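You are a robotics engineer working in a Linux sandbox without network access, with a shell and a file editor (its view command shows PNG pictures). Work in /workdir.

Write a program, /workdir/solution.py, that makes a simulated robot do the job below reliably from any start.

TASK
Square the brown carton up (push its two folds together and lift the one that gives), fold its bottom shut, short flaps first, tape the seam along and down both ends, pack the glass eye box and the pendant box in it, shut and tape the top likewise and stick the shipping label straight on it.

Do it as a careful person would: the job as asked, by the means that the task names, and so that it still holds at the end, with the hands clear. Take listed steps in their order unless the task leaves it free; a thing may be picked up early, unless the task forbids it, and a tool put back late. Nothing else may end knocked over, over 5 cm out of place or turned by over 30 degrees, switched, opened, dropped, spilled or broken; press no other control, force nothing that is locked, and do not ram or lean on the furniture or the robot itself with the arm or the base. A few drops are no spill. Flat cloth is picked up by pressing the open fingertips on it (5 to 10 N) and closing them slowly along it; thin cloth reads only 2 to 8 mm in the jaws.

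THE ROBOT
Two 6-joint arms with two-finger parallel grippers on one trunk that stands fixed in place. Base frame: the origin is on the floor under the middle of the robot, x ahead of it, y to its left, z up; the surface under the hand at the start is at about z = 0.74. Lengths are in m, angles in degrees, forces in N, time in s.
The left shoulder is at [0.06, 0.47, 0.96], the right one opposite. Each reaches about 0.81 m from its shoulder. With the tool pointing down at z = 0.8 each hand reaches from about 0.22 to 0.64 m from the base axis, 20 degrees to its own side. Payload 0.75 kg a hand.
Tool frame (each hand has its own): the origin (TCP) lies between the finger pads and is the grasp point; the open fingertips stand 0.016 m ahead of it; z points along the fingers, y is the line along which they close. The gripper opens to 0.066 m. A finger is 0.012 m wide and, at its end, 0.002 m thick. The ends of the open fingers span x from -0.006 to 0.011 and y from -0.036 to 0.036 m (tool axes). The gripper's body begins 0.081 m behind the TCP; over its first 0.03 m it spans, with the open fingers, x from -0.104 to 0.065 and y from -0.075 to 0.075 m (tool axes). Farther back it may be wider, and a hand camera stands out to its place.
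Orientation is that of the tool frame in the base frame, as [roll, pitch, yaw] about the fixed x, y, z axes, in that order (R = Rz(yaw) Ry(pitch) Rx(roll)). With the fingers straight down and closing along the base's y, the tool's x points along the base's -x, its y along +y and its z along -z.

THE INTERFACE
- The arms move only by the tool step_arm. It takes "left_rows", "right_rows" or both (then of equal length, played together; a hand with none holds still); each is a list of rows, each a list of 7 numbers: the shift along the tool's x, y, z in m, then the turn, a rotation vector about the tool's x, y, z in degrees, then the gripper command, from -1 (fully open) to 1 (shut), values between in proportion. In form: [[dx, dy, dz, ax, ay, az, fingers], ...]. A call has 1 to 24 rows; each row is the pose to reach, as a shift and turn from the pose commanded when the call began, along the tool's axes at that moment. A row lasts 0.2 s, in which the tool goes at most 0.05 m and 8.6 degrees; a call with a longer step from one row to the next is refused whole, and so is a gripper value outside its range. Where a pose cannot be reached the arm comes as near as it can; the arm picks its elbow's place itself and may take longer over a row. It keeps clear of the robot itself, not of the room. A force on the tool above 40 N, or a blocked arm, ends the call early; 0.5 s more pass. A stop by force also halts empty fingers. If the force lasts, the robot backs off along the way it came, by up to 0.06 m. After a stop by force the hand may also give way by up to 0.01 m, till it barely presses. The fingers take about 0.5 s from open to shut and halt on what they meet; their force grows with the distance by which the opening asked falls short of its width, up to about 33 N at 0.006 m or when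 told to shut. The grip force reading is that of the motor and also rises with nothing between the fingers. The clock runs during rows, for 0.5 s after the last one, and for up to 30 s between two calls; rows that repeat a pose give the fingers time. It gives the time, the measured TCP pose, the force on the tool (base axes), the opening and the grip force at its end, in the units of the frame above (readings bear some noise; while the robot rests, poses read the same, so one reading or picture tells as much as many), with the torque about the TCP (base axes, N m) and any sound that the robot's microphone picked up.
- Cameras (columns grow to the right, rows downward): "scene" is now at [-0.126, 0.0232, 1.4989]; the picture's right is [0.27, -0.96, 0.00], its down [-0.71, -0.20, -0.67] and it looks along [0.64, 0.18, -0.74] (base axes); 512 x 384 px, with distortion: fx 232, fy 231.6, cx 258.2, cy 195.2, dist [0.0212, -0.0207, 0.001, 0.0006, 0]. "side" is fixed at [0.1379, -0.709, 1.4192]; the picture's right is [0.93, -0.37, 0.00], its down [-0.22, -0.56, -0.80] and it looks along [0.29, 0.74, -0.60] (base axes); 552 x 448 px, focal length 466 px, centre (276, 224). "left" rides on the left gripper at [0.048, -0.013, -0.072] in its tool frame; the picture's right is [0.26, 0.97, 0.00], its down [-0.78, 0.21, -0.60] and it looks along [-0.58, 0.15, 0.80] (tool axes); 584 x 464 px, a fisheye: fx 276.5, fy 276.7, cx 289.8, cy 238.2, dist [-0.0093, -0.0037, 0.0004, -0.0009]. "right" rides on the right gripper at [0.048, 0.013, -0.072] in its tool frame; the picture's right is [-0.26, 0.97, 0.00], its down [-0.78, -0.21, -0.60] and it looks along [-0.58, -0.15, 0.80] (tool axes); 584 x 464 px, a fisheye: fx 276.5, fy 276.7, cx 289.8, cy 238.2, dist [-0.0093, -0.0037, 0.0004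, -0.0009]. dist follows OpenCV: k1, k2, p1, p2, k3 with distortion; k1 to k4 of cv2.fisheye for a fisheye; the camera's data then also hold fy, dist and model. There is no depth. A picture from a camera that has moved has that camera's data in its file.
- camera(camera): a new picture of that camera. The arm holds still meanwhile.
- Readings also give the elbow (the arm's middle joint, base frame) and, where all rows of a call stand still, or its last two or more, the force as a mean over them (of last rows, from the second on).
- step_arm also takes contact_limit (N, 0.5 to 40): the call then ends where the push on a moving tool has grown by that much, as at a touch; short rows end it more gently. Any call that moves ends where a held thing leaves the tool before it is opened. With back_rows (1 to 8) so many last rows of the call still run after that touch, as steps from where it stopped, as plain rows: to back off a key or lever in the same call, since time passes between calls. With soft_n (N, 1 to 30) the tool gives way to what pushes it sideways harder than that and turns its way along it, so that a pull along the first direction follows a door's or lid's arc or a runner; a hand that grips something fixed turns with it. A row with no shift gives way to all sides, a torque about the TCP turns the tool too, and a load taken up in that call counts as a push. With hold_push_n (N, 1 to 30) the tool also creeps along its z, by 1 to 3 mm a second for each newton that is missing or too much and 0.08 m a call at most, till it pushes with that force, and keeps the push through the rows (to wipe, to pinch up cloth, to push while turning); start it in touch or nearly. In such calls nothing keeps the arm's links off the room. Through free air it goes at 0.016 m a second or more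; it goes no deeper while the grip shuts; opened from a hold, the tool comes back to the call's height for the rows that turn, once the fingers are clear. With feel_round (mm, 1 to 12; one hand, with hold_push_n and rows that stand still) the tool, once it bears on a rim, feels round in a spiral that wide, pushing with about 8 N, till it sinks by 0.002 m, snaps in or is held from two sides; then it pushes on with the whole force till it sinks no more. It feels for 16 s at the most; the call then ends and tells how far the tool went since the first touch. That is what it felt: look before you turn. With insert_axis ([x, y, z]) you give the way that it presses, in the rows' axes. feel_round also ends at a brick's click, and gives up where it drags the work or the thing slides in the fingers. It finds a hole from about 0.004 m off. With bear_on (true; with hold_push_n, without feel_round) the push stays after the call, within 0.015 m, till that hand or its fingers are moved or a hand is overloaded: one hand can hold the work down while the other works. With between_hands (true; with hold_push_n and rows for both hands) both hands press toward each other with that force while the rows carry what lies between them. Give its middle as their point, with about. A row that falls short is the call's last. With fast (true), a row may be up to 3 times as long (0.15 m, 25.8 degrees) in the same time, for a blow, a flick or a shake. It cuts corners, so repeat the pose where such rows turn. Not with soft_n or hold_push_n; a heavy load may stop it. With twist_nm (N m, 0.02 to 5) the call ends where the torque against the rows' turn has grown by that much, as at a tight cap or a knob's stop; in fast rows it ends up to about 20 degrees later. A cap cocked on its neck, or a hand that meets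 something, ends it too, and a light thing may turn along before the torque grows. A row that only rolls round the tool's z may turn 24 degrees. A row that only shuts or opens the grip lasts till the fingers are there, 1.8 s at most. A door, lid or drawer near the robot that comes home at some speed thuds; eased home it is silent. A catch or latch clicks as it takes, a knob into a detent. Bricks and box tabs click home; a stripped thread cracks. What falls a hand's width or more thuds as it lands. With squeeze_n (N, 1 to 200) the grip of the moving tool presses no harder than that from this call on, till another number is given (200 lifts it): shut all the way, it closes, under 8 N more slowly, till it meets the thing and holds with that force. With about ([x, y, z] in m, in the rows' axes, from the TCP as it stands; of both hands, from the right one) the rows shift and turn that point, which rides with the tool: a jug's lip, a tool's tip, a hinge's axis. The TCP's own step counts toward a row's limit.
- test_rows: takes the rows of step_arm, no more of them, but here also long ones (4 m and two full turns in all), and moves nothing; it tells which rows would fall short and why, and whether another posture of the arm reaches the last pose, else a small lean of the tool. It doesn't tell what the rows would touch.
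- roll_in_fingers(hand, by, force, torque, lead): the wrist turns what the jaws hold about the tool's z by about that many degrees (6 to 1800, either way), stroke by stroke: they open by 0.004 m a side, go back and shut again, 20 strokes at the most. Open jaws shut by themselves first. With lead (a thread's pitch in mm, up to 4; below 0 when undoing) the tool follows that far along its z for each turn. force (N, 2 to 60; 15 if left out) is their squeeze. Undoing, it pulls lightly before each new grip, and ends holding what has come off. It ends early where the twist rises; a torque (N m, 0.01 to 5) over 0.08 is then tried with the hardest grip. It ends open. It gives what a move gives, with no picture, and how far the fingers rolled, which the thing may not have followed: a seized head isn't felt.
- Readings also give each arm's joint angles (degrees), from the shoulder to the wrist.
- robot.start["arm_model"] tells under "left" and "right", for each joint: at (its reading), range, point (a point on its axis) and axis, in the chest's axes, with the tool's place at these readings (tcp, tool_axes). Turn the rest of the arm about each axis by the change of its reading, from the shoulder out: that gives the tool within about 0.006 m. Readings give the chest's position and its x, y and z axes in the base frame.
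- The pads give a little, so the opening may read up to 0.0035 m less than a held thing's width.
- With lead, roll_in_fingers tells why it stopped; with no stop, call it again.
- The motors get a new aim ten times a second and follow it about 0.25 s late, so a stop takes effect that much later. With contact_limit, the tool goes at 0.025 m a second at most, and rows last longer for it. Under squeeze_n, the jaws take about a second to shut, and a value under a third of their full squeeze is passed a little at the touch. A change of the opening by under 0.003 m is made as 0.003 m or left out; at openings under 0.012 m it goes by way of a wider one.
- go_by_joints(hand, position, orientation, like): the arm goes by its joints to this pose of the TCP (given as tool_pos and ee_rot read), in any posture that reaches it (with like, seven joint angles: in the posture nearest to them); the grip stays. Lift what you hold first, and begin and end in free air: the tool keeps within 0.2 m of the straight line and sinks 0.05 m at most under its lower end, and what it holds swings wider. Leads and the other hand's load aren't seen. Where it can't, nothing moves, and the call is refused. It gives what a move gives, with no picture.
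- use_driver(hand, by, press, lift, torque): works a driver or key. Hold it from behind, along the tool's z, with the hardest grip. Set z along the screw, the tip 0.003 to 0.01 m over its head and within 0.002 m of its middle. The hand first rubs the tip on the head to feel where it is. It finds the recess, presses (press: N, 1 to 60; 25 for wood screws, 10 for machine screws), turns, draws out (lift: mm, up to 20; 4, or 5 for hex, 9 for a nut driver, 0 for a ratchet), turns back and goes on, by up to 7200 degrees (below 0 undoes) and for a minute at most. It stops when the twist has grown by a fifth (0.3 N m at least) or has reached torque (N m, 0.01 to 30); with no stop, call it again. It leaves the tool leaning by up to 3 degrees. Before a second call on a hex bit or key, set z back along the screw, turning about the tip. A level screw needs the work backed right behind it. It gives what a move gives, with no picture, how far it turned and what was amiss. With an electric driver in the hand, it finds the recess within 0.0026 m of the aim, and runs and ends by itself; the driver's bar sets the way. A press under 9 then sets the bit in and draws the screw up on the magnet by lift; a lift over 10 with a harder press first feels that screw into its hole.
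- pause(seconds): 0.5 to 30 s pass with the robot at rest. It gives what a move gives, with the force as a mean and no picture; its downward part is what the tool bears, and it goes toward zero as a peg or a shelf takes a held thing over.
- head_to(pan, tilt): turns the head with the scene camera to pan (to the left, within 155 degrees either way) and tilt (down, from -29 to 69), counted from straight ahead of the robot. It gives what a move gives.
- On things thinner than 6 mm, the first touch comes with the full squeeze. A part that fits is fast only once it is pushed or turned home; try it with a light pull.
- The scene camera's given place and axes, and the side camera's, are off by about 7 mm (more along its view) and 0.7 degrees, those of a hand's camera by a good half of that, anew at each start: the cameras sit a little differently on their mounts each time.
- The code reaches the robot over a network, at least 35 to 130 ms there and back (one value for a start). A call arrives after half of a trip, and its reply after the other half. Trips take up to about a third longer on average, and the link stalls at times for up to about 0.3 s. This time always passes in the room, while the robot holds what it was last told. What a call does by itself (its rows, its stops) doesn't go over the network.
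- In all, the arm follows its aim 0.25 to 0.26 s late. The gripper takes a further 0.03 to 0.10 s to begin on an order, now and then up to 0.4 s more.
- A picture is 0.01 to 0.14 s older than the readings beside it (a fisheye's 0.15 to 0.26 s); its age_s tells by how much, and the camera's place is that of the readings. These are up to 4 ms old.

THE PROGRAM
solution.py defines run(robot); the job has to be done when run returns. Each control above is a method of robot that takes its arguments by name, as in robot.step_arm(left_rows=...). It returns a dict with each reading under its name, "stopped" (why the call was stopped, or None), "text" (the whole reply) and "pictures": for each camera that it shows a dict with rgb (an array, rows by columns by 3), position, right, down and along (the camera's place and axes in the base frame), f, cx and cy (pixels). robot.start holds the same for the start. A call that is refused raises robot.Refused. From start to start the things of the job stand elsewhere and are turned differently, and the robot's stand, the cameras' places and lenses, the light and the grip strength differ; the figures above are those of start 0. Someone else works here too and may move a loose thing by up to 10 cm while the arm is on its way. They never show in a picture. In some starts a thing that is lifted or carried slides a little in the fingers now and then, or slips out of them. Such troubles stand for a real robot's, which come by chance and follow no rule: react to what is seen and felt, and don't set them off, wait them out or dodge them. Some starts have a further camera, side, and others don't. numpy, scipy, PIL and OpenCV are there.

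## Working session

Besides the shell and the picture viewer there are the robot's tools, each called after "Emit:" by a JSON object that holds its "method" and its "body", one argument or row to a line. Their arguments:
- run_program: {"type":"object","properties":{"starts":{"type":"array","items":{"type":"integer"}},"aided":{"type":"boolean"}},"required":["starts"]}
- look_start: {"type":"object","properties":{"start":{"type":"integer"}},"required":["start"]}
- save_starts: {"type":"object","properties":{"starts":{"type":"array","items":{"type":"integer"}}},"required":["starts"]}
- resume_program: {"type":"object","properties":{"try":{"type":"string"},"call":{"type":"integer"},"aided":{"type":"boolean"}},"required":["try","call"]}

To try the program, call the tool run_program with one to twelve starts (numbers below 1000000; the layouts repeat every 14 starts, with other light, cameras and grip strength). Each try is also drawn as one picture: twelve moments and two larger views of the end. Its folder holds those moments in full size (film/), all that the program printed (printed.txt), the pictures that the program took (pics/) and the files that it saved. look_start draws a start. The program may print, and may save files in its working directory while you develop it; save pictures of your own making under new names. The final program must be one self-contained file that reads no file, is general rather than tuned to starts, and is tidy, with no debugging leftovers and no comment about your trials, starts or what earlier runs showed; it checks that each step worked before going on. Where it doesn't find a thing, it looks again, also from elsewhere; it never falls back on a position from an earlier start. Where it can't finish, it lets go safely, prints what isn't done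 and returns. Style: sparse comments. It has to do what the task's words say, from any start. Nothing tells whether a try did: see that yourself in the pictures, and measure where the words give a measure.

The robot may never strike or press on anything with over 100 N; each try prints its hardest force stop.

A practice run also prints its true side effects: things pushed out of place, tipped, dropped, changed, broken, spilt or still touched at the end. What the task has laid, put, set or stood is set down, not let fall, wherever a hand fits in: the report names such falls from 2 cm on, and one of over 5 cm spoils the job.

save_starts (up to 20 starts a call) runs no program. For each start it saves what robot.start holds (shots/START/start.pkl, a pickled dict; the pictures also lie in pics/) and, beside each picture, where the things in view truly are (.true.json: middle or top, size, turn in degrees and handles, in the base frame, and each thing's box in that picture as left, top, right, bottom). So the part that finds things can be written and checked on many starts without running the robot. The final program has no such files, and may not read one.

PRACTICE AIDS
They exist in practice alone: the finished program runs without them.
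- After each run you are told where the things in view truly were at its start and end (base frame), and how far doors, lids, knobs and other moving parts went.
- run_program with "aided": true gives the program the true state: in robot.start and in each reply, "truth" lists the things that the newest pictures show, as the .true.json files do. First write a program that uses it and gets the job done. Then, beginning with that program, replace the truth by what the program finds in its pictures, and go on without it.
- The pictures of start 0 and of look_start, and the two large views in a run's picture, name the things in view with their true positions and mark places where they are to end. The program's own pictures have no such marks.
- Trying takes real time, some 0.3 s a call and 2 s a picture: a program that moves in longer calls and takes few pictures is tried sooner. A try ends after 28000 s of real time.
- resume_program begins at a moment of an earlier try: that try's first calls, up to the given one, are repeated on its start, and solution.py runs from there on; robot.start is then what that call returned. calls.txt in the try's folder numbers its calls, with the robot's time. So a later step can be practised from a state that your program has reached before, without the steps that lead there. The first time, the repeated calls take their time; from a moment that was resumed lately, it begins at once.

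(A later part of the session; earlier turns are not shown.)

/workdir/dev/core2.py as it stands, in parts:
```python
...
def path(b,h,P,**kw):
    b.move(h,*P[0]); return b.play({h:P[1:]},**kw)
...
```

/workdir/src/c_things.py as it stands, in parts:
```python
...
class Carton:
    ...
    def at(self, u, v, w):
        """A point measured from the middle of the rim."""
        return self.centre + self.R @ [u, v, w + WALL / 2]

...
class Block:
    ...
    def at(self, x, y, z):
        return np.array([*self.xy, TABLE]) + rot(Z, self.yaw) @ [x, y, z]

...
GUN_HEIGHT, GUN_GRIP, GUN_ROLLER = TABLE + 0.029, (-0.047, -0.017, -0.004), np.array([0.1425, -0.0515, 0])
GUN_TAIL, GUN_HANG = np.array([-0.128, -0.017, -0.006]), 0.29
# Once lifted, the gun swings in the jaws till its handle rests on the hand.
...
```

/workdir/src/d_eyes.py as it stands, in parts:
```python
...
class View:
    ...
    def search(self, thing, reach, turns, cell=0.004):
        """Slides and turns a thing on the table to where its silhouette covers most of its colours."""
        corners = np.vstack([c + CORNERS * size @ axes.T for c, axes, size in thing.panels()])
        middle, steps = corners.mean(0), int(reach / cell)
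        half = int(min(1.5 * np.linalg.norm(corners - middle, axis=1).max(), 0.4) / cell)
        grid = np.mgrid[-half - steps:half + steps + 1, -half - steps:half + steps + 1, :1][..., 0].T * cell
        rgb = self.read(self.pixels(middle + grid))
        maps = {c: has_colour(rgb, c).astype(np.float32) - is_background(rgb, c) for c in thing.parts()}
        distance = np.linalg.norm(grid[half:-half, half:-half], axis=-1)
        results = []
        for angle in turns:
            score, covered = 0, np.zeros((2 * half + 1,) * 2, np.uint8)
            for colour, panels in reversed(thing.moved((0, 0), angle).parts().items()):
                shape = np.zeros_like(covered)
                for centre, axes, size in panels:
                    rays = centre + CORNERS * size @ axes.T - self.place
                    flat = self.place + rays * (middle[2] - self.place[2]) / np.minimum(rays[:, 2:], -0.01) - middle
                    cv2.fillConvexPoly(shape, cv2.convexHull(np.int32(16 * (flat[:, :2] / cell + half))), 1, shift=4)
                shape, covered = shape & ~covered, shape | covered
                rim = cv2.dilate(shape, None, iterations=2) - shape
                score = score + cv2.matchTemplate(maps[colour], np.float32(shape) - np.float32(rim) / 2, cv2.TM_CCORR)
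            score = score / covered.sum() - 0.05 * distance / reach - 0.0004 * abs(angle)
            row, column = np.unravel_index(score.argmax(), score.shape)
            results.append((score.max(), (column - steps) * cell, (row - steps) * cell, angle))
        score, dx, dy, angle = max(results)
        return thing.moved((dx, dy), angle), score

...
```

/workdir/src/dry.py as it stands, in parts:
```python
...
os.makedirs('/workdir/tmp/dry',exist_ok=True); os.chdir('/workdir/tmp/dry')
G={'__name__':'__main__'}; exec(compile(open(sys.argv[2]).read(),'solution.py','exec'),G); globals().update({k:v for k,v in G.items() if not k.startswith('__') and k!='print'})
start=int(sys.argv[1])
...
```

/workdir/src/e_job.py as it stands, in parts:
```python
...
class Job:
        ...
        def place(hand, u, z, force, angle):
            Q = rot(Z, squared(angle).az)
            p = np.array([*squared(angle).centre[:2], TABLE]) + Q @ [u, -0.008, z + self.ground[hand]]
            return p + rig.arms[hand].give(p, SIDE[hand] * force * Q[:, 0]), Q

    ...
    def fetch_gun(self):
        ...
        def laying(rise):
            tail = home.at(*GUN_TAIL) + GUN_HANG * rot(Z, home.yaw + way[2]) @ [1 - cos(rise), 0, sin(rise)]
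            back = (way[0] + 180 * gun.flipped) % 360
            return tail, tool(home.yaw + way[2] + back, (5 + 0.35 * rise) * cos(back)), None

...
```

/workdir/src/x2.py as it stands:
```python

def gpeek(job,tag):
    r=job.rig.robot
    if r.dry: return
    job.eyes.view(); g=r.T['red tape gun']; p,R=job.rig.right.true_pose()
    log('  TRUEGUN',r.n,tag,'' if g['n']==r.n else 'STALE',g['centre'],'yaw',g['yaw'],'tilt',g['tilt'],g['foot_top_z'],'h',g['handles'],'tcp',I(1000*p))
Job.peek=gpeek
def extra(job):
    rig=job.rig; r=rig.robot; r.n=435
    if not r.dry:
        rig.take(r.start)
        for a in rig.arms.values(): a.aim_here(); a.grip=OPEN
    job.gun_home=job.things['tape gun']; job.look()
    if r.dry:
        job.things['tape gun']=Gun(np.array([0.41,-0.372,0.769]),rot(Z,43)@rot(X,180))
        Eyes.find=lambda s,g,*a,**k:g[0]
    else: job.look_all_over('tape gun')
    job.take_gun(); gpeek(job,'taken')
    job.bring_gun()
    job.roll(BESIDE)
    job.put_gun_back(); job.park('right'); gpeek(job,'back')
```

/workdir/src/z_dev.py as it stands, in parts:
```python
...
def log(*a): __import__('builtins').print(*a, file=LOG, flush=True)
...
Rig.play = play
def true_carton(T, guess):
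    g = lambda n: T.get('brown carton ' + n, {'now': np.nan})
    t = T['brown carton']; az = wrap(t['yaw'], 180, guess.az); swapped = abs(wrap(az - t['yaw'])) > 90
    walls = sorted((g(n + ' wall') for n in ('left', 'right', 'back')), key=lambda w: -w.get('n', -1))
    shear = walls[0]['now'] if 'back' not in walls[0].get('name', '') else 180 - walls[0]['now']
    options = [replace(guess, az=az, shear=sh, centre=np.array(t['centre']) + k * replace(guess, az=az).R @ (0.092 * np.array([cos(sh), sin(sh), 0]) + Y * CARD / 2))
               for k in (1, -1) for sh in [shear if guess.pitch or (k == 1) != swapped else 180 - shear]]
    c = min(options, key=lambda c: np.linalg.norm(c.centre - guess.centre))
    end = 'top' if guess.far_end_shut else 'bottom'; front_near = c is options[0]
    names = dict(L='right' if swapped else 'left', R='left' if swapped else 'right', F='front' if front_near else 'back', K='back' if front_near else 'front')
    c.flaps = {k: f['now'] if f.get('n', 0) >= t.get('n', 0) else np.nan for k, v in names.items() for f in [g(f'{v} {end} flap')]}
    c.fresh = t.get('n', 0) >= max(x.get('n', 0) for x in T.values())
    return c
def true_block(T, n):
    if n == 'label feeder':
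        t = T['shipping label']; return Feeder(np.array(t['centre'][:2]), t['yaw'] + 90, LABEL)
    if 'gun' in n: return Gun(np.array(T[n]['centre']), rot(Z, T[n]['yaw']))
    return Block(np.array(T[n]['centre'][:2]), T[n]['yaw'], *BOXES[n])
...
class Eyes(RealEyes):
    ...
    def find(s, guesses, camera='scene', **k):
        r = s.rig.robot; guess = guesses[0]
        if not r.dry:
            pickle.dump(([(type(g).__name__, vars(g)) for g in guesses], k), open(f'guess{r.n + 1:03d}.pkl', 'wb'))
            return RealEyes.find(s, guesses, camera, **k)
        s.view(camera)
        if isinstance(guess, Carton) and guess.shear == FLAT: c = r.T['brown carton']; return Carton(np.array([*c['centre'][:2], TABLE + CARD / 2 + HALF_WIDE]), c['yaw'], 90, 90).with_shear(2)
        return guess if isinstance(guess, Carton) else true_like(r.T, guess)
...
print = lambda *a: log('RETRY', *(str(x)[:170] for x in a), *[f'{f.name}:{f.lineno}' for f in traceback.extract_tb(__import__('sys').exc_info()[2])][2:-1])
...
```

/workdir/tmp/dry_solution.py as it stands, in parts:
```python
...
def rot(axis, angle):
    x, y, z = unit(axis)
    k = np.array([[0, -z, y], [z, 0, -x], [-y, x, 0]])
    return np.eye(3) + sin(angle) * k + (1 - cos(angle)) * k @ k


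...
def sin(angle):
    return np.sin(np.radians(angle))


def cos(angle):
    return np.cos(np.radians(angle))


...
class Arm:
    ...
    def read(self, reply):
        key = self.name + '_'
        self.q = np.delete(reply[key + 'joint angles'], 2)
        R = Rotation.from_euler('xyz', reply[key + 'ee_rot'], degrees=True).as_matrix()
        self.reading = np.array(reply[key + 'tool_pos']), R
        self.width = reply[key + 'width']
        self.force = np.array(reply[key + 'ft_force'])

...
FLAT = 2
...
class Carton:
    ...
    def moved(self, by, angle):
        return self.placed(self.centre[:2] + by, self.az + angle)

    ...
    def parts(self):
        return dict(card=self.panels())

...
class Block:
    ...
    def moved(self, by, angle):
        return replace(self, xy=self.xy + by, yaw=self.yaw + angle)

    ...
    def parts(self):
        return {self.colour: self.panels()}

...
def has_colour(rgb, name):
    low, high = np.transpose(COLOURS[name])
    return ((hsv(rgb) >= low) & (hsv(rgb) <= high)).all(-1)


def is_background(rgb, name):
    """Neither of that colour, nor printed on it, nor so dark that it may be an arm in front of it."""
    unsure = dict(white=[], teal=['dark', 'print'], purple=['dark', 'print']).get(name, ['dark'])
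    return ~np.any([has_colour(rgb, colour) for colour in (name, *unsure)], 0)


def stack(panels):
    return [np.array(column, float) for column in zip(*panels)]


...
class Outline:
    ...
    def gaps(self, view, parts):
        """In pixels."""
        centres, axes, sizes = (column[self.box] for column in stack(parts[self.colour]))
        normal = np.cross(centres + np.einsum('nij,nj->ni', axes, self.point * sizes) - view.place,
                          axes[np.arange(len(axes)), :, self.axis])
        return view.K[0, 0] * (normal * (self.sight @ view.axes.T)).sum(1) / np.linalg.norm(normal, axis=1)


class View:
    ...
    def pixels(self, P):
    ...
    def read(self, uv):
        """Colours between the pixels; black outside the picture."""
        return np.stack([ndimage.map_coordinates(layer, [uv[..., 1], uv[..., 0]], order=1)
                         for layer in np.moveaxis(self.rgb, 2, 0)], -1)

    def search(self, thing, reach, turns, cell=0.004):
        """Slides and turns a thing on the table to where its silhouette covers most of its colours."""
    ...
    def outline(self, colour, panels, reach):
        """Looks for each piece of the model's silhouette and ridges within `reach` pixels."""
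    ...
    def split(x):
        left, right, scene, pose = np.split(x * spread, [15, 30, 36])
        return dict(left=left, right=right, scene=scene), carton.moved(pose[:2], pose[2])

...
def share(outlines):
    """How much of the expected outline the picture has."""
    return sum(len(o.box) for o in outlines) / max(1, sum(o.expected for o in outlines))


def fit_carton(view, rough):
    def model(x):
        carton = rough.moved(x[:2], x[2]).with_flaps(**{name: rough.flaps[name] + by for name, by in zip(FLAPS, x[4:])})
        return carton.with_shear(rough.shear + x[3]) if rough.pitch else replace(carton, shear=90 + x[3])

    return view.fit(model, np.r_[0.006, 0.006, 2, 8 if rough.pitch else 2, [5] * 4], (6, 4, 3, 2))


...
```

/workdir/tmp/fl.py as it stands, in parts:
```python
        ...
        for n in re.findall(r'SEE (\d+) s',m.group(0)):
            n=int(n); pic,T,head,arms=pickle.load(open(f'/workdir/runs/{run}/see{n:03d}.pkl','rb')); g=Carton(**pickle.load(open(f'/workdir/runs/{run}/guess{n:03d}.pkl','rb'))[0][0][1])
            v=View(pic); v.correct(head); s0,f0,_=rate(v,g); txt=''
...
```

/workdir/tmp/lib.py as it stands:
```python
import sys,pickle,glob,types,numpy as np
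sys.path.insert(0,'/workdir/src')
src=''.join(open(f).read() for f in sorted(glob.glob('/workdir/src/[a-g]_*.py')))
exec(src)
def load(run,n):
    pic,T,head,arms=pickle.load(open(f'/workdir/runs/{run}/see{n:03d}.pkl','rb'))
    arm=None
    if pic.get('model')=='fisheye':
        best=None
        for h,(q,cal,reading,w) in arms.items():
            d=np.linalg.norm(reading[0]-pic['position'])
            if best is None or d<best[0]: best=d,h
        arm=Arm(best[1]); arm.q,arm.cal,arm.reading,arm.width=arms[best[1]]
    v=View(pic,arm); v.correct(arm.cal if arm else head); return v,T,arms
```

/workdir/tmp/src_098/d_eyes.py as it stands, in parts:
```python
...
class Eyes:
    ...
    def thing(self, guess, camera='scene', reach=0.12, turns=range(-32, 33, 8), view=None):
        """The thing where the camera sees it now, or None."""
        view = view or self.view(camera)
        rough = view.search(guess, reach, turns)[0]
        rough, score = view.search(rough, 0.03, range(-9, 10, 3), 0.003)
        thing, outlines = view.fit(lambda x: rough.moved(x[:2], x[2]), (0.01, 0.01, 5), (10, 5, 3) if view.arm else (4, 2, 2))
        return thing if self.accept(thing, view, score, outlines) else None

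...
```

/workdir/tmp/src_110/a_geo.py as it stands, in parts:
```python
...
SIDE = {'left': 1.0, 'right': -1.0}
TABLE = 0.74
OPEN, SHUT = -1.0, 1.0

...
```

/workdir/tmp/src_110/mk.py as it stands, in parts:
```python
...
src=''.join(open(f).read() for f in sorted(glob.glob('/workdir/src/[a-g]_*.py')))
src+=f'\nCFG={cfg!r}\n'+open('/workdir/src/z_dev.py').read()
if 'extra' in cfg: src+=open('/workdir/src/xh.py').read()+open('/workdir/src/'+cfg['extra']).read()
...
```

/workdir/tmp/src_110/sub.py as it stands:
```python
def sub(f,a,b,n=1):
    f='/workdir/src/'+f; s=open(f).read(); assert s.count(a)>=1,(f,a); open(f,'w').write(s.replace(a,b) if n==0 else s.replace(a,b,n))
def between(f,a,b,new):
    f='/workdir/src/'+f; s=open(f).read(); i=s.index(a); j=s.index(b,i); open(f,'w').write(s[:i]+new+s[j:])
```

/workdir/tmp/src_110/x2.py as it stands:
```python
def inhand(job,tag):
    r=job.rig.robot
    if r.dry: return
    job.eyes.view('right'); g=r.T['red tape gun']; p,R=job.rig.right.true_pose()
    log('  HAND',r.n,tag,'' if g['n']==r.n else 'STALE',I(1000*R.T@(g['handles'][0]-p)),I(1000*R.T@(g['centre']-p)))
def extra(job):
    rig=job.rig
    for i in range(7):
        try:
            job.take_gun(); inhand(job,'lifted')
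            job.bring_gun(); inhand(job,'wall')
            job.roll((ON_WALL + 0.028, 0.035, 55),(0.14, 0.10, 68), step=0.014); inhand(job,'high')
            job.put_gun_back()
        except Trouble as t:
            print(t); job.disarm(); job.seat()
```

Emit:
{"method": "resume_program", "body": {
  "try": "109_start40",
  "call": 435,
  "aided": true
}}

```text
start 40: the program ran to its end; ended at 890 s after 60 calls; force stops 0; side effects: none; picture: runs/112_start40/film.png
truly, at the start (base frame, m): brown carton middle [0.412, -0.028, 0.742], turned -90.0 degrees; glass eye box middle [0.29, 0.163, 0.765], turned -104.0 degrees; brown carton inside top [0.375, -0.028, 0.836], turned -90.0 degrees; pendant box middle [0.4, 0.18, 0.76], turned -93.0 degrees; shipping label middle [0.51, 0.18, 0.815], turned -90.0 degrees; label feeder middle [0.536, 0.18, 0.777], turned -90.0 degrees; brown carton back bottom flap middle [0.322, -0.212, 0.752], turned to 0.0 degrees (shut 90.0, open 0.0); brown carton left bottom flap middle [0.326, -0.015, 0.749], turned to 0.0 degrees (shut 90.0, open 0.0); brown carton front bottom flap middle [0.322, -0.028, 0.742], turned to 0.0 degrees (shut 90.0, open 0.0); brown carton back wall middle [0.412, -0.212, 0.752], turned to 178.0 degrees (shut 90.0, open 0.0); brown carton left wall middle [0.412, -0.015, 0.749], turned to 2.0 degrees (shut 90.0, open 0.0); brown carton right bottom flap middle [0.326, -0.225, 0.745], turned to -0.0 degrees (shut 90.0, open 0.0); brown carton right wall middle [0.412, -0.225, 0.745], turned to 2.0 degrees (shut 90.0, open 0.0); brown carton left top flap middle [0.498, -0.015, 0.749], turned to 0.0 degrees (shut 90.0, open 0.0); brown carton back top flap middle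 [0.502, -0.212, 0.752], turned to 0.0 degrees (shut 90.0, open 0.0); brown carton front top flap middle [0.502, -0.028, 0.742], turned to 0.0 degrees (shut 90.0, open 0.0)
truly, at the end (base frame, m): brown carton middle [0.411, 0.027, 0.876], turned 139.0 degrees; glass eye box middle [0.29, 0.163, 0.765], turned -104.0 degrees; brown carton inside top [0.35, -0.044, 0.914], turned 139.0 degrees; pendant box middle [0.4, 0.182, 0.76], turned -93.0 degrees; shipping label middle [0.51, 0.18, 0.815], turned -90.0 degrees; brown carton right wall middle [0.268, 0.026, 0.876], turned to 89.5 degrees (shut 90.0, open 0.0); brown carton right bottom flap middle [0.303, -0.005, 0.916], turned to 89.8 degrees (shut 90.0, open 0.0); brown carton back bottom flap middle [0.318, -0.079, 0.92], turned to 90.0 degrees (shut 90.0, open 0.0); brown carton front bottom flap middle [0.38, -0.008, 0.92], turned to 90.1 degrees (shut 90.0, open 0.0); brown carton right top flap middle [0.268, 0.026, 0.79], turned to 0.0 degrees (shut 90.0, open 0.0); brown carton back wall middle [0.287, -0.115, 0.876], turned to 90.5 degrees (shut 90.0, open 0.0); brown carton left bottom flap middle [0.395, -0.082, 0.916], turned to 89.8 degrees (shut 90.0, open 0.0); brown carton left wall middle [0.43, -0.113, 0.876], turned to 89.5 degrees (shut 90.0, open 0.0); brown carton back top flap middle [0.287, -0.115, 0.786], turned to 0.5 degrees (shut 90.0, open 0.0); red tape gun middle [0.473, -0.426, 0.769], turned 11.0 degrees; brown carton left top flap middle [0.43, -0.113, 0.79], turned to -0.0 degrees (shut 90.0, open 0.0)
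truly, parts that move: brown carton back bottom flap turns from 90 (shut) to 0 (open) degrees: 0 at the start, 0 to 90 on the way, 90 at the end; brown carton left bottom flap turns from 90 (shut) to 0 (open) degrees: 0 at the start, 0 to 89.8 on the way, 89.8 at the end; brown carton front bottom flap turns from 90 (shut) to 0 (open) degrees: 0 at the start, 0 to 90.1 on the way, 90.1 at the end; brown carton back wall turns from 90 (shut) to 0 (open) degrees: 178 at the start, 90.5 to 178 on the way, 90.5 at the end; brown carton left wall turns from 90 (shut) to 0 (open) degrees: 2 at the start, 2 to 89.5 on the way, 89.5 at the end; brown carton right bottom flap turns from 90 (shut) to 0 (open) degrees: -0 at the start, -0 to 89.8 on the way, 89.8 at the end; brown carton right wall turns from 90 (shut) to 0 (open) degrees: 2 at the start, 2 to 89.5 on the way, 89.5 at the end; brown carton left top flap turns from 90 (shut) to 0 (open) degrees: 0 at the start, 0 to 0 on the way, -0 at the end
```

```bash
cd /workdir; N=70 W=170 ./lg | grep -v detour
```

```text
/workdir/runs/112_start40/
  SEE 437 s q0.92/0.68 (350,-46,877) az-39.7 sh88.5 L93 R95 F84 K94 | e2,-3,1 a1.3 TRUE sh90 L90 R90 F90 K90 t90
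  SEE 438 s q0.79/0.65 Gun FLIPPED (410,-373,769) y41 | e3,1 a-2.0
  NOTE fetch (180, 0, 0) 30.0
441 772s r(303,-445,863) e1,0,0 r0 F1,0,2 w65.9  
442 773s r(303,-445,863) e0,0,0 r0 F1,0,2 w65.9  
443 774s r(303,-445,803) e1,0,1 r0 F1,0,1 w65.9  
444 775s r(303,-445,763) e1,0,0 r0 F1,-1,2 w65.9  
445 779s r(303,-445,763) e1,-1,0 r0 F1,0,3 w21.9  
446 785s r(303,-445,1070) e-1,-2,-2 r1 F0,0,-7 w21.9  
447 786s r(303,-445,1070) e-1,-2,-1 r1 F0,-1,-6 w21.9  
  TRUEGUN 448 hung  [0.334, -0.437, 0.938] yaw 40.0 tilt 100 [0.782, 1.095] h [[0.311, -0.435, 1.031]] tcp 302,-446,1069
  NOTE lifts 0 0 0 0 0 0 0 0 0 0 0 0 0 10 20 30
449 788s r(303,-445,1070) e-1,-2,0 r1 F0,0,-5 w21.9  
451 798s r(613,-419,1082) e2,0,-3 r0 F4,-1,-2 w21.9  
452 800s r(613,-419,1082) e-1,0,-13 r2 F8,1,-2 w21.9  
  TRUEGUN 453 lean  [0.652, -0.39, 0.942] yaw 11.0 tilt 67 [0.789, 1.095] h [[0.621, -0.414, 1.028]] tcp 612,-419,1068
454 802s r(613,-419,1052) e-1,0,-14 r2 F6,0,-3 w21.9  
  TRUEGUN 455 touch  [0.653, -0.391, 0.912] yaw 11.0 tilt 67 [0.759, 1.065] h [[0.621, -0.414, 0.998]] tcp 612,-419,1038
457 810s r(353,-469,763) e6,-1,8 r1 F-11,-1,28 w21.9  
  TRUEGUN 458 laid  [0.471, -0.427, 0.773] yaw 11.0 tilt 6 [0.728, 0.818] h [[0.383, -0.462, 0.763]] tcp 359,-470,771
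459 812s r(353,-469,763) e7,-1,8 r2 F1,0,1 w51.8  
460 814s r(353,-469,903) e0,0,0 r0 F0,0,-3 w51.8  
461 816s r(300,-330,1050) e0,-1,0 r0 F0,0,-2 w65.9  
  SEE 462 s q0.82/0.89 Gun (476,-428,769) y13 | e7,-1 a0.7
463 820s r(434,-455,905) e-1,0,0 r0 F0,0,1 w51.8  
  SEE 464 r q0.84/0.55 Gun (472,-431,769) y13 | e3,-4 a0.8
465 822s r(430,-458,835) e-1,1,1 r0 F1,1,2 w51.8  
  SEE 466 r q0.68/0.32 Gun (468,-429,769) y13 | e-1,-2 a1.1
467 823s r(430,-458,805) e0,0,1 r0 F1,0,1 w51.8  
468 825s r(430,-458,765) e1,0,0 r0 F0,1,2 w51.8  
469 828s r(430,-458,765) e0,-1,-1 r0 F0,0,4 w21.9  
470 830s r(430,-458,805) e-1,-1,-3 r1 F1,0,-6 w21.9  
471 833s r(430,-458,895) e-3,-2,-5 r1 F1,0,-7 w21.9  
472 834s r(430,-458,895) e-3,-2,-4 r1 F0,0,-7 w21.9  
  TRUEGUN 473 taken  [0.47, -0.429, 0.878] yaw 13.0 tilt 22 [0.794, 0.962] h [[0.389, -0.465, 0.913]] tcp 427,-460,891
  NOTE lifts 0 0 0 0 0 0 0 0 10 10 10 0 0 0 0 0 0 0 0 0 0
474 836s r(430,-458,895) e-2,-2,-4 r1 F0,1,-7 w21.9  
477 850s r(592,-244,1093) e0,-2,-8 r1 F-7,-1,-5 w21.9  
478 851s r(592,-244,1093) e0,-2,-8 r1 F-4,-1,-5 w21.9  
479 853s r(510,-176,1181) e3,1,-12 r1 F7,2,-1 w21.9  
480 855s r(487,-157,1156) e2,0,-12 r2 F6,2,-2 w21.9  
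  SEE 481 s q0.93/0.68 (350,-46,877) az-39.6 sh88.4 L93 R95 F84 K94 | e2,-3,1 a1.4 TRUE sh90 L90 R90 F90 K90 t90
  SEE 482 s q1.00/0.49 Gun (485,-163,1088) y155 | true 97,-7,47 e1,-4,-4 vs prior 7,6,8 rot 2,-2,2
483 857s r(491,-144,1164) e-2,-1,-5 r1 F-6,-2,-8 w21.9  
484 861s r(600,-239,998) e-2,-2,-10 r1 F-1,0,-4 w21.9  
485 863s r(598,-235,1102) e2,-1,-14 r2 F1,2,-8 w21.9  
  NOTE lifts 0 0 0 0 0 0 0 10 30 40 40 50 50 50 50 50 50 40 50 50 50
486 865s r(598,-235,1102) e2,-2,-12 r1 F3,0,-5 w21.9  
489 879s r(433,-454,885) e-3,-1,-6 r1 F6,0,-6 w21.9  
490 881s r(433,-454,835) e-3,-1,-2 r1 F1,0,-2 w21.9  
491 883s r(433,-454,765) e-1,-1,-1 r0 F-1,0,1 w21.9  
492 885s r(433,-454,765) e-1,-1,-1 r0 F1,0,-1 w51.8  
493 887s r(433,-454,905) e1,-2,-1 r0 F0,0,-2 w51.8  
494 889s r(300,-330,1050) e1,0,1 r0 F0,0,-2 w65.9  
  TRUEGUN 495 back  [0.473, -0.426, 0.769] yaw 11.0 tilt 0 [0.74, 0.798] h [[0.384, -0.461, 0.769]] tcp 301,-330,1051
```

```bash
cd /workdir; python3 - <<'E'
import sys; sys.path.insert(0,'src')
from sub import *
sub('e_job.py',"tail = home.at(*GUN_TAIL) + GUN_HANG * rot(Z, home.yaw + way[2]) @ [1 - cos(rise), 0, sin(rise)]","tail = home.at(*GUN_TAIL) + 0.008 * Z + GUN_HANG * rot(Z, home.yaw + way[2]) @ [1 - cos(rise), 0, sin(rise)]")
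sub('c_things.py',"-0.006]), 0.29","-0.006]), 0.282")
E
grep -h -E "PACKED|FEEDER|NOTE LABEL" runs/109_start{17,30}/log.txt | cut -c1-200; grep -H GAINS runs/10[0-9]_*/log.txt | cut -c6-100; python3 tmp/att.py 109_start17 109_start30 109_start32 109_start35 109_start39 109_start40 | cut -c1-200
```

```text
  NOTE PACKED 516 0.0
  NOTE PACKED 548 0.83
  NOTE PACKED 579 0.67
  NOTE FEEDER 842 0.0
  NOTE LABEL 2217 (1.0, 40.0) (76.0, 114.0) 90.0
  NOTE PACKED 491 0.68
  NOTE PACKED 520 0.61
  NOTE FEEDER 897 0.0
  NOTE LABEL 2286 (1.0, 39.0) (78.0, 114.0) 90.0
109_start17/log.txt:  NOTE GAINS 1.21 1.23 1.26 1.17 1.14 1.01
109_start17/log.txt:  NOTE GAINS 1.21 1.23 1.24 1.15 1.15 1.15
109_start17/log.txt:  NOTE GAINS 1.21 1.23 1.26 1.19 1.05 1.13
109_start17/log.txt:  NOTE GAINS 1.2 1.23 1.25 1.14 1.17 1.05
109_start30/log.txt:  NOTE GAINS 1.2 1.22 1.2 1.18 1.17 1.18
109_start30/log.txt:  NOTE GAINS 1.22 1.22 1.25 1.12 1.13 1.13
109_start30/log.txt:  NOTE GAINS 1.22 1.2 1.21 1.17 1.12 1.08
109_start30/log.txt:  NOTE GAINS 1.21 1.21 1.24 1.16 1.15 1.17
109_start38/log.txt:  NOTE GAINS 1.21 1.23 1.23 1.17 1.17 1.0
109_start38/log.txt:  NOTE GAINS 1.22 1.23 1.24 1.16 1.16 1.16
109_start38/log.txt:  NOTE GAINS 1.23 1.24 1.25 1.17 1.17 1.16
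109_start39/log.txt:  NOTE GAINS 1.22 1.24 1.23 1.17 1.15 1.16
109_start40/log.txt:  NOTE GAINS 1.22 1.23 1.24 1.16 1.15 1.01
17 5 @209 q0.62 e-1,-3,-3 pri0,6,16 | p120,1,-49d43 p-46 p-43 p-40* p-39 p-27 p119,1,-14d46 h97,16,21d74 d99,13,13d78* t30,9,13d77* => ok 1.21 1.23 1.26 1.17 1.14 1.01
17 7 @317 q0.61 e-1,-1,-3 pri-1,6,18 | p122,2,-55d45 p-57 p-53 p-49 p-47* p-33* p121,-1,-21d47 h101,-7,18d76 d104,-9,12d79 t21,-21,13d73! => did not come over the rim
17 7 @379 q0.58 e-4,-4,-1 pri6,2,16 | p122,0,-51d42 p-50 p-51 p-46 p-44 p-31 p121,3,-18d45* h101,10,21d74 d105,9,13d78* t35,8,14d76* => ok 1.21 1.23 1.24 1.15 1.15 1.15
17 14 @674 q0.58 e2,2,-3 pri-4,7,17 | p120,1,-40d43 p-42 p-39 p-38 p-34 p-20* p119,5,-9d45 h103,4,17d75 d92,11,13d77* t33,5,12d77* => ok 1.21 1.23 1.26 1.19 1.05 1.13
17 16 @777 q0.48 e0,0,-3 pri-5,6,10 | p118,2,-33d41* p-33 p-30 p-30 p-24 p-9* p114,7,6d42* h94,3,27d72 d92,2,12d75 t28,3,13d75* => ok 1.2 1.23 1.25 1.14 1.17 1.05
30 5 @210 q0.62 e1,-2,-1 pri1,1,4 | p119,3,-45d41 p-42* p-40* p-32 p-31 p-14* p121,1,-5d42 h101,-8,24d71 d103,-7,14d75* t27,-6,12d74* => ok 1.2 1.22 1.2 1.18 1.17 1.18
30 7 @317 q0.24 e-18,-66,10 pri7,-17,-7 | => gun hangs askew
30 7 @351 q0.57 e1,2,-1 pri6,1,1 | p118,-3,-46d41 p-43* p-39* p-35 p-32 p-16 p116,-1,-6d42* h100,-10,24d72 d97,-7,14d74* t23,-9,14d73* => ok 1.22 1.22 1.25 1.12 1.13 1.13
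30 14 @609 q0.14 e-7,-81,10 pri3,-5,-3 | => gun hangs askew
30 14 @642 q0.49 e3,-1,-1 pri4,4,0 | p119,3,-42d42* p-39*! p-37* p-33 p-30 p-16* p117,4,4d42 h96,-2,24d72 d92,-2,12d74* t24,-3,13d74* => ok 1.22 1.2 1.21 1.17 1.12 1.08
30 16 @744 q0.26 e-6,-52,3 pri7,-10,-6 | p117,49,-54d41 p-58 p-59 p-57 p-53 p-41 p116,48,-26d43 => did not take on the end wall
30 16 @801 q0.05 e3,-82,11 pri-4,0,-2 | => gun hangs askew
30 16 @833 q0.42 e-1,-5,0 pri5,1,4 | p120,0,-48d42* p-42*! p-41 p-39* p-36 p-21* p119,10,-10d44 h103,-5,19d73 d104,-2,14d76* t32,-4,13d75* => ok 1.21 1.21 1.24 1.16 1.15 1.17
32 5 @234 q0.56 e-5,-2,-3 pri9,1,2 | p119,2,-43d41 p-41* p-37* p-35* p-31 p-16* p119,2,-6d42 h100,0,27d72 d98,0,13d75* t25,-2,13d75* => did not tear off where it shoul
32 5 @300 q0.26 e-14,-77,10 pri6,-10,-8 | p120,71,-60d42 p-59 p-55 p-52 p-48 p-36 p118,69,-23d43 => did not take on the end wall
32 5 @355 q0.23 e-21,-72,6 pri10,-16,-8 | => gun hangs askew
32 5 @386 q0.29 e-24,-75,6 pri10,-18,-11 | p117,74,-60d40 p-62 p-56 p-50 p-48 p-35 p117,64,-24d43 => did not take on the end wall
32 5 @442 q0.40 e-16,-65,11 pri7,-12,-13 | p117,66,-61d41 p-60 p-58 p-54 p-49 p-35 p118,61,-25d44 => did not take on the end wall
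35 5 @205 q0.32 e-21,-69,12 pri2,-10,-11 | p116,68,-58d42 p-56 p-51 p-48 p-44 p-27 p118,66,-20d43 => did not take on the end wall
35 5 @261 q0.36 e-30,-66,10 pri5,-19,-12 | p118,66,-64d41 p-60 p-57 p-53 p-51 p-34 p116,56,-24d42 => did not take on the end wall
35 5 @317 q0.57 e-16,-1,1 pri7,-4,2 | p120,3,-49d41 p-47 p-42 p-38* p-34 p-20* p118,-2,-5d40 h102,-2,24d71 d113,-2,6d76 t112,-2,7d87 => did not come over the rim
35 5 @395 q0.39 e-35,-56,13 pri6,-20,-13 | => stopped in row 3 (right hand): the force
39 5 @212 q0.53 e-5,-1,-1 pri-1,3,14 | p120,-1,-48d42 p-45* p-42 p-38 p-34* p-20 p120,2,-9d43* h100,4,22d72 d96,4,12d76* t30,4,13d75* => ok 1.22 1.24 1.23 1.17 1.15 1.16
39 7 @338 q0.54 e-10,-5,2 pri-2,-3,2 | p120,-5,-45d39 p-42 p-39 p-32 p-29 p-13 p120,-6,-3d39 => did not take on the end wall
39 7 @414 q0.50 e-6,0,0 pri-2,2,17 | p120,-5,-41d39 p-36 p-34 p-27 p-24 p-9 p120,-4,3d38 => did not take on the end wall
39 7 @486 q0.47 e-6,-11,-1 pri0,0,9 | p119,-13,-41d40 p-36 p-32 p-46 p-21 p-9 p124,-12,1d40 => did not take on the end wall
39 7 @562 q0.52 e-4,-23,2 pri0,-1,12 | p117,-9,-43d39 => stopped in row 2 (right hand): the arm w
40 5 @205 q0.60 e0,2,-4 pri8,3,2 | p119,-2,-45d42 p-44 p-41* p-39 p-35 p-18* p120,-2,-11d44 h97,4,26d72 d94,5,13d76* t27,1,14d75* => ok 1.22 1.23 1.24 1.16 1.15 1.01
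40 7 @326 q0.57 e-4,-3,-1 pri8,-1,-4 | p100,2,-41d39 p-37 p-36 p-31 p-27 p-9 p82,3,2d39 => did not take on the end wall
40 7 @393 q0.53 e3,-5,-4 pri8,6,3 | p84,13,-39d42* p-37 p-33 p-30 p-27 p-12* p80,15,2d42 h61,6,28d72 d56,4,13d76* t-8,1,13d76* => stopped in row 23 (right hand): the held
```

```bash
cd /workdir; awk '/^305 /,/^368 /' runs/109_start39/log.txt | grep -v "NOTE" | cut -c1-165 | awk 'NR>22' | head -50
```

```text
327 576s r(474,-491,763) e0,1,-1 r0 F2,-1,0 w51.8  
328 577s r(477,-492,765) e2,1,0 r0 F-2,0,0 w51.8  
329 581s r(477,-492,765) e4,0,2 r1 F0,1,0 w21.8  
330 583s r(477,-492,805) e3,-1,-1 r1 F3,1,-6 w21.8  
331 585s r(462,-492,925) e-2,-1,-6 r1 F1,0,-8 w21.8  
332 586s r(447,-492,1045) e-2,-1,-7 r1 F2,0,-7 w21.8  
335 599s r(533,-201,1198) e0,0,-7 r1 F-5,0,-7 w21.8  
336 600s r(509,-184,1168) e2,-1,-13 r2 F7,3,-2 w21.8  
  SEE 337 s q0.69/0.45 (357,-82,877) az-34.3 sh88.0 L93 R93 F83 K84 | e-13,-2,1 a8.7 TRUE sh88 L90 R90 F90 K90 t90
  SEE 338 s q1.00/0.54 Gun (504,-188,1095) y147 | true 93,2,53 e-10,-5,2 vs prior -2,-3,2 rot -1,1,-1
339 602s r(512,-176,1165) e-2,-2,-5 r1 F-5,-2,-7 w21.8  
340 606s r(627,-260,993) e-2,-3,-9 r1 F-4,0,-3 w21.8  
341 607s r(614,-252,983) e-1,-1,-15 r1 F9,0,-5 w21.8  
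342 608s r(616,-247,987) e-1,-2,-12 r1 F-3,0,-6 w21.8  
343 609s r(616,-247,987) e0,-1,-11 r1 F-3,-1,-6 w21.8  
344 610s r(591,-230,987) e-1,0,-13 r1 F8,1,-5 w21.8  
  GUN 345 press true 120,-5,-45 dip39 | model 112,-3,-38 | cmd 111,2,-23 | j1 0.2 F5,6,-5 w21.8 c350,-60 az-40 F90 K90 
346 612s r(602,-237,991) e-1,-2,3 r2 F-4,-1,-5 w21.8  
347 612s r(576,-220,991) e-1,0,-13 r1 F8,0,-5 w21.8  
  GUN 348 press true 121,-8,-42 dip39 | model 112,-6,-35 | cmd 111,-2,-20 | j1 0.1 F6,5,-5 w21.8 c337,-49 az-39 F90 K90 
349 614s r(602,-237,995) e0,-3,-2 r2 F-5,-1,-3 w21.8  
350 615s r(576,-220,995) e-2,0,-13 r1 F7,1,-6 w21.8  
  GUN 351 press true 120,-7,-39 dip39 | model 112,-6,-31 | cmd 111,-2,-16 | j1 0.2 F5,5,-6 w21.8 c336,-49 az-39 F90 K90 
352 617s r(602,-237,999) e0,-3,-3 r2 F-5,-1,-5 w21.8  
353 618s r(576,-220,999) e-1,1,-13 r1 F8,0,-6 w21.8  
  GUN 354 press true 119,-7,-32 dip39 | model 111,-6,-26 | cmd 111,-2,-11 | j1 0.2 F7,5,-6 w21.8 c336,-49 az-39 F90 K90 
355 619s r(602,-237,1003) e0,-4,-4 r2 F-5,0,-5 w21.8  
356 620s r(576,-220,1003) e-1,2,-13 r2 F7,1,-4 w21.8  
  GUN 357 press true 120,-7,-29 dip39 | model 111,-5,-23 | cmd 111,-2,-7 | j1 0.3 F5,5,-4 w21.8 c336,-49 az-39 F90 K90 
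358 622s r(602,-237,1019) e0,-3,-10 r1 F1,1,-7 w21.8  
359 623s r(576,-220,1019) e-1,1,-13 r1 F8,0,-5 w21.8  
  GUN 360 press true 120,-7,-13 dip39 | model 111,-5,-6 | cmd 111,-2,9 | j1 0.3 F6,5,-5 w21.8 c336,-49 az-39 F90 K90 
361 624s r(602,-237,1030) e1,-3,-5 r2 F-4,0,-5 w21.8  
362 626s r(576,-220,1030) e-1,2,-14 r2 F8,1,-5 w21.8  
  GUN 363 press true 120,-6,-3 dip39 | model 111,-5,5 | cmd 111,-2,20 | j1 0.3 F6,6,-5 w21.8 c336,-49 az-39 F90 K90 
RETRY the tape did not take on the end wall; trying again
364 628s r(576,-250,1110) e2,-2,-12 r1 F2,1,-6 w21.8  
365 629s r(576,-250,1170) e1,-2,-8 r1 F-7,0,-6 w21.8  
368 644s r(537,-424,1045) e-1,0,-12 r2 F7,1,-4 w21.8  
```

```bash
cd /workdir; cat tmp/tv.sh | cut -c1-200; ls tmp/*.py | tr '\n' ' '; grep -hE "^  SEE [0-9]+ s .*az" runs/109_*/log.txt | grep -v STALE | python3 -c "
import sys,re,numpy as np
E=[]
for l in sys.stdin:
    m=re.search(r'e(-?\d+),(-?\d+),(-?\d+) a(-?[\d.]+)',l)
    if m: E.append((np.hypot(float(m[1]),float(m[2])),abs(float(m[4])),l.strip()[:110]))
print(len(E),np.percentile([e[0] for e in E],[50,90,99]),np.percentile([e[1] for e in E],[50,90,99]))
for e in E:
    if e[0]>10 or e[1]>4: print(e[2])
" | head -40
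```

```text
#!/bin/bash
A=""; for d in "$@"; do V=$(grep TAPEVIEW /workdir/runs/$d/log.txt | awk '{print $3}' | tr '\n' ',' | sed 's/,$//'); [ -n "$V" ] && A="$A $d:$V"; done; python3 /workdir/tmp/wall.py $A
tmp/a.py tmp/att.py tmp/b.py tmp/c.py tmp/dry_solution.py tmp/ev.py tmp/fl.py tmp/g.py tmp/h.py tmp/hg.py tmp/hold.py tmp/lay.py tmp/lib.py tmp/pieces.py tmp/pk.py tmp/pt.py tmp/pv.py tmp/q6.py tmp/s.py tmp/s1.py tmp/s2.py tmp/s3.py tmp/s4.py tmp/s5.py tmp/sag.py tmp/t1.py tmp/t2.py tmp/t3.py tmp/t4.py tmp/t5.py tmp/v.py tmp/wall.py 406 [ 4.24264069  8.06225775 49.33950427] [ 0.5    1.25  15.945]
SEE 5 s q0.94/0.98 (424,-140,747) az-76.6 sh2.0 L0 R0 F0 K0 | e-6,-9,0 a-0.6 TRUE sh2 L0 R-0 F0 K0 t0
SEE 5 s q0.86/0.63 (310,-26,747) az-89.0 sh2.0 L0 R0 F0 K0 | e-1,-19,0 a-1.0 TRUE sh2 L0 Rnan F0 K0 t0
SEE 5 s q0.95/0.82 (372,-145,747) az-97.2 sh2.0 L0 R0 F0 K0 | e-9,8,0 a-0.2 TRUE sh2 L0 R-0 F0 K0 t0
SEE 112 s q0.87/0.51 (396,-120,843) az-90.0 sh89.9 L2 R-1 F1 K-7 | e-8,9,2 a-0.0 TRUE sh88 L-1 R1 F-1 K-1 t2
SEE 5 s q0.94/0.94 (350,-113,747) az-89.8 sh2.0 L0 R0 F0 K0 | e-12,7,0 a0.2 TRUE sh2 L0 R-0 F0 K0 t0
SEE 793 s q0.86/0.29 (325,-83,785) az-87.0 sh90.7 L91 R94 F90 K91 | e-52,-9,0 a-4.0 TRUE sh92 L90 R90 F90 K90 
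SEE 807 s q0.83/0.38 (329,-82,785) az-173.9 sh91.5 L91 R94 F93 K92 | e-49,-9,0 a-0.9 TRUE sh92 L90 R90 F90 K90
SEE 811 s q0.82/0.38 (329,-82,785) az-173.8 sh91.5 L91 R94 F94 K93 | e-48,-9,0 a-0.8 TRUE sh92 L90 R90 F90 K90
SEE 819 s q0.82/0.36 (329,-82,785) az-173.8 sh91.4 L91 R94 F96 K94 | e-48,-9,0 a-0.8 TRUE sh92 L90 R90 F90 K90
SEE 824 s q0.84/0.37 (329,-82,785) az-173.8 sh91.4 L91 R94 F96 K95 | e-49,-9,0 a-0.8 TRUE sh92 L90 R90 F90 K90
SEE 834 s q0.83/0.35 (330,-82,785) az-173.8 sh91.4 L91 R94 F97 K96 | e-48,-9,0 a-0.8 TRUE sh92 L90 R90 F90 K90
SEE 839 s q0.83/0.35 (330,-82,785) az-173.8 sh91.3 L91 R94 F98 K97 | e-48,-9,0 a-0.8 TRUE sh92 L90 R90 F90 K90
SEE 847 s q0.82/0.34 (330,-82,785) az-173.8 sh91.2 L91 R94 F99 K97 | e-47,-9,0 a-0.8 TRUE sh92 L90 R90 F90 K90
SEE 851 s q0.82/0.37 (330,-82,785) az-173.8 sh91.3 L91 R94 F99 K98 | e-48,-9,0 a-0.8 TRUE sh92 L90 R90 F90 K90
SEE 314 s q0.82/0.51 (362,-81,877) az-35.6 sh88.1 L93 R93 F86 K87 | e-9,-2,1 a7.4 TRUE sh88 L90 R90 F90 K90 t9
SEE 337 s q0.69/0.45 (357,-82,877) az-34.3 sh88.0 L93 R93 F83 K84 | e-13,-2,1 a8.7 TRUE sh88 L90 R90 F90 K90 t
SEE 373 s q0.75/0.34 (302,-57,877) az-23.0 sh91.0 L93 R93 F82 K84 | e-34,-9,1 a16.0 TRUE sh88 L90 R90 F90 K90 
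SEE 375 s q0.82/0.34 (306,-57,877) az-24.1 sh90.5 L93 R93 F82 K84 | e-31,-8,1 a14.9 TRUE sh88 L90 R90 F90 K90 
SEE 466 s q0.78/0.31 (354,-71,877) az-23.9 sh91.4 L93 R93 F83 K90 | e-26,-4,1 a11.1 TRUE sh88 L90 R90 F90 K90 
SEE 485 s q0.61/0.41 (345,-71,877) az-22.1 sh92.2 L93 R93 F75 K90 | e-36,-5,1 a12.9 TRUE sh88 L90 R90 F90 K90 
SEE 538 s q0.73/0.27 (342,-72,877) az-22.6 sh91.7 L93 R93 F69 K94 | e-48,-7,1 a18.4 TRUE sh88 L90 R90 F90 K90 
SEE 541 s q0.74/0.35 (342,-72,877) az-22.8 sh91.1 L93 R93 F67 K93 | e-48,-7,1 a18.2 TRUE sh88 L90 R90 F90 K90 
SEE 543 s q0.79/0.33 (341,-72,877) az-22.6 sh91.0 L93 R93 F65 K93 | e-49,-6,1 a18.4 TRUE sh88 L90 R90 F90 K90 
SEE 561 s q0.55/0.35 (340,-72,877) az-22.6 sh90.4 L93 R93 F64 K93 | e-50,-6,1 a18.4 TRUE sh88 L90 R90 F90 K90 
SEE 5 s q0.89/0.97 (405,-140,747) az-89.9 sh2.0 L0 R0 F0 K0 | e-7,-20,0 a0.1 TRUE sh2 L0 R-0 F0 K0 t0
```

```bash
cd /workdir/tmp; cat >> lib.py <<'E'
_z=open('/workdir/src/z_dev.py').read(); exec(_z[_z.index('def true_carton'):_z.index('def true_block')])
def guesses(run,n):
    gs,k=pickle.load(open(f'/workdir/runs/{run}/guess{n:03d}.pkl','rb')); return [globals()[t](**v) for t,v in gs],k
def overlay(v,things,box=None,k=3):
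    im=np.clip(v.rgb*210,0,255).astype(np.uint8)
    x0,y0,x1,y1=box or (0,0,im.shape[1],im.shape[0]); im=cv2.resize(im[y0:y1,x0:x1],None,fx=k,fy=k,interpolation=cv2.INTER_CUBIC)
    for t,col in zip(things,[(0,255,0),(255,0,0),(0,0,255)]):
        for colour,panels in t.parts().items():
            o=v.outline(colour,panels,2)
            if not len(o.box): continue
            c,a,s=(q[o.box] for q in stack(panels)); P=c+np.einsum('nij,nj->ni',a,o.point*s)
            for uv in v.pixels(P): cv2.circle(im,(int((uv[0]-x0+.5)*k),int((uv[1]-y0+.5)*k)),1,col,-1)
    return im
def refind(v,gs,**k):
    e=Eyes(None); e.view=lambda c:v; out=[]; e.note=lambda v,f,s,t:out.append((s,f,t)); e.find(gs,**k); return out[0]
E
cat > t6.py <<'E'
from lib import *
ims=[]
for n in (314,373):
    v,T,_=load('109_start39',n); gs,k=guesses('109_start39',n); t=true_carton(T,gs[0]); t.flaps=gs[0].flaps; t.shear=90
    s,f,c=refind(v,gs,**k); print(n,'guess',I:=np.round(1000*(gs[0].centre-t.centre)),round(gs[0].az-t.az,1),'->',round(s,2),round(f,2),np.round(1000*(c.centre-t.centre)),round(c.az-t.az,1))
    c2,o=fit_carton(v,t); print(' from truth',round(share(o),2),v.search(t,0.004,[0])[1],np.round(1000*(c2.centre-t.centre)),round(c2.az-t.az,1))
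    im=overlay(v,[c2,c],(200,120,360,280)); m=has_colour(v.rgb[120:280,200:360],'card')*255+is_background(v.rgb[120:280,200:360],'card')*100
    ims.append(im)
ims.append(cv2.resize(np.dstack([m]*3).astype(np.uint8),None,fx=3,fy=3,interpolation=0))
cv2.imwrite('m.png',cv2.resize(np.hstack(ims),None,fx=.8,fy=.8)[...,::-1])
E
python3 t6.py
```

```text
314 guess [1. 2. 1.] 0.8 -> 0.78 0.78 [1. 1. 1.] 0.7
 from truth 0.78 0.7132780082987552 [2. 1. 0.] 0.6
373 guess [ 21. -33.   1.] 4.7 -> 0.6 0.49 [-6. -2.  1.] 5.7
 from truth 0.72 0.6547259387138541 [2. 2. 0.] -0.1
```

View /workdir/tmp/m.png

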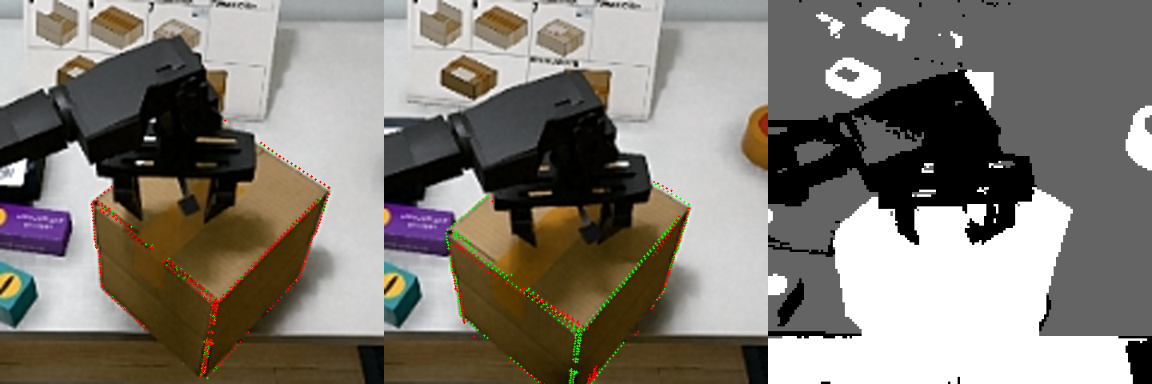

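```bash
cd /workdir/tmp; cat > t7.py <<'E'
from lib import *
import re,time,multiprocessing as mp
jobs=[]
for d in sorted(glob.glob('/workdir/runs/109_start*')):
    run=d.split('/')[-1]
    for l in open(d+'/log.txt'):
        if re.match(r'  SEE \d+ s .*az',l) and 'STALE' not in l and 'TRUE' in l and int(l.split()[1])>60: jobs.append((run,int(l.split()[1])))
def one(j):
    run,n=j; v,T,_=load(run,n)
    try: gs,k=guesses(run,n)
    except Exception: return None
    t=true_carton(T,gs[0])
    if gs[0].pitch or gs[0].shear==FLAT: return None
    rng=np.random.default_rng(n); out=[]
    for pert in (0,1):
        g=[replace(x,centre=np.r_[t.centre[:2],x.centre[2]],az=t.az).moved(rng.uniform(-1,1,2)*(0.006,0.04)[pert],rng.uniform(-1,1)*(2,12)[pert]) for x in gs[:1]]
        t0=time.time(); s,f,c=refind(v,g,**k)
        out+=[99,99,0,0] if c is None else [1000*np.linalg.norm((c.centre-t.centre)[:2]),abs(c.az-t.az),f,time.time()-t0]
    return j,out
if __name__=='__main__':
    R=[r for r in mp.Pool(2).map(one,jobs[::int(sys.argv[1])]) if r]; A=np.array([r[1] for r in R])
    for o in (0,4): print(len(A),'pos',np.percentile(A[:,o],[50,90,99]).round(1),'ang',np.percentile(A[:,o+1],[50,90,99]).round(1),'share',np.percentile(A[:,o+2],[1,10,50]).round(2),'t',A[:,o+3].mean().round(2),'bad',((A[:,o]>11)|(A[:,o+1]>3.5)).sum())
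    print([(j[0][9:],j[1],*np.round(o[:3],1).tolist(),*np.round(o[4:7],1).tolist()) for j,o in R if o[0]>11 or o[1]>3.5 or o[4]>11 or o[5]>3.5][:14])
E
export OMP_NUM_THREADS=1; time python3 t7.py 1
```

```text
346 pos [4.  6.8 8.8] ang [0.6 1.3 2.3] share [0.52 0.6  0.76] t 0.72 bad 3
346 pos [ 4.   7.2 44.9] ang [0.6 1.2 3.4] share [0.36 0.6  0.76] t 1.11 bad 9
[('32', 105, 133.1, 3.4, 0.2, 136.0, 3.4, 0.2), ('38', 285, 5.8, 0.9, 0.6, 16.8, 0.9, 0.5), ('38', 811, 6.6, 1.6, 0.6, 49.3, 1.2, 0.4), ('38', 824, 6.3, 1.2, 0.6, 49.3, 1.0, 0.4), ('38', 834, 6.1, 1.1, 0.6, 48.8, 0.9, 0.4), ('39', 373, 2.6, 0.1, 0.7, 7.7, 5.9, 0.5), ('39', 375, 2.6, 0.2, 0.7, 6.8, 5.6, 0.5), ('39', 524, 5.7, 5.2, 0.5, 21.4, 0.9, 0.3), ('39', 527, 2.8, 3.6, 0.5, 2.7, 3.4, 0.5), ('39', 538, 2.0, 0.2, 0.8, 40.0, 16.2, 0.3)]
real	5m37.008s
user	10m24.245s
sys	0m4.662s
```

```bash
cd /workdir/src; python3 - <<'E'
from sub import *
f='d_eyes.py'
sub(f,"""        maps = {c: has_colour(rgb, c).astype(np.float32) - is_background(rgb, c) for c in thing.parts()}
""","""        rays = middle + grid - self.place
        over_table = self.place[0] + rays[..., 0] * (TABLE - self.place[2]) / rays[..., 2] > TABLE_FRONT  # the floor is brown, too
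        maps = {c: np.float32(has_colour(rgb, c) & over_table) - is_background(rgb, c) for c in thing.parts()}
""")
sub('a_geo.py',"TABLE = 0.74\n","TABLE, TABLE_FRONT = 0.74, 0.26\n")
E
cd ../tmp; sed -i 's/jobs\[::int(sys.argv\[1\])\]/[j for i,j in enumerate(jobs) if i%int(sys.argv[1])==0 or (j[0][9:]=="38" and j[1] in (285,793,811,824,834)) or (j[0][9:]=="39" and j[1] in (314,337,373,375,466,485,524,527,538,561))]/' t7.py; export OMP_NUM_THREADS=1; time python3 t7.py 8; python3 pk.py 4 1.5 190,120,370,300 109_start38:811 109_start39:524 109_start32:105 109_start30:243
```

```text
58 pos [3.7 6.8 8.7] ang [0.6 1.1 2.3] share [0.53 0.59 0.74] t 0.7 bad 1
58 pos [3.9 7.1 8.7] ang [0.6 1.2 2.7] share [0.54 0.58 0.74] t 1.13 bad 1
[('30', 297, 5.4, 1.3, 0.7, 7.8, 4.3, 0.7), ('39', 527, 3.0, 3.5, 0.5, 2.7, 0.6, 0.7)]
real	0m56.401s
user	1m45.363s
sys	0m0.865s
Traceback (most recent call last):
  File "/workdir/tmp/pk.py", line 8, in <module>
    p=pickle.load(open(f'/workdir/runs/{run}/see{int(n):03d}.pkl','rb'))[0]; im=np.array(p['rgb'])
                  ~~~~^^^^^^^^^^^^^^^^^^^^^^^^^^^^^^^^^^^^^^^^^^^^^^^^^
FileNotFoundError: [Errno 2] No such file or directory: '/workdir/runs/109_start30/see243.pkl'
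```

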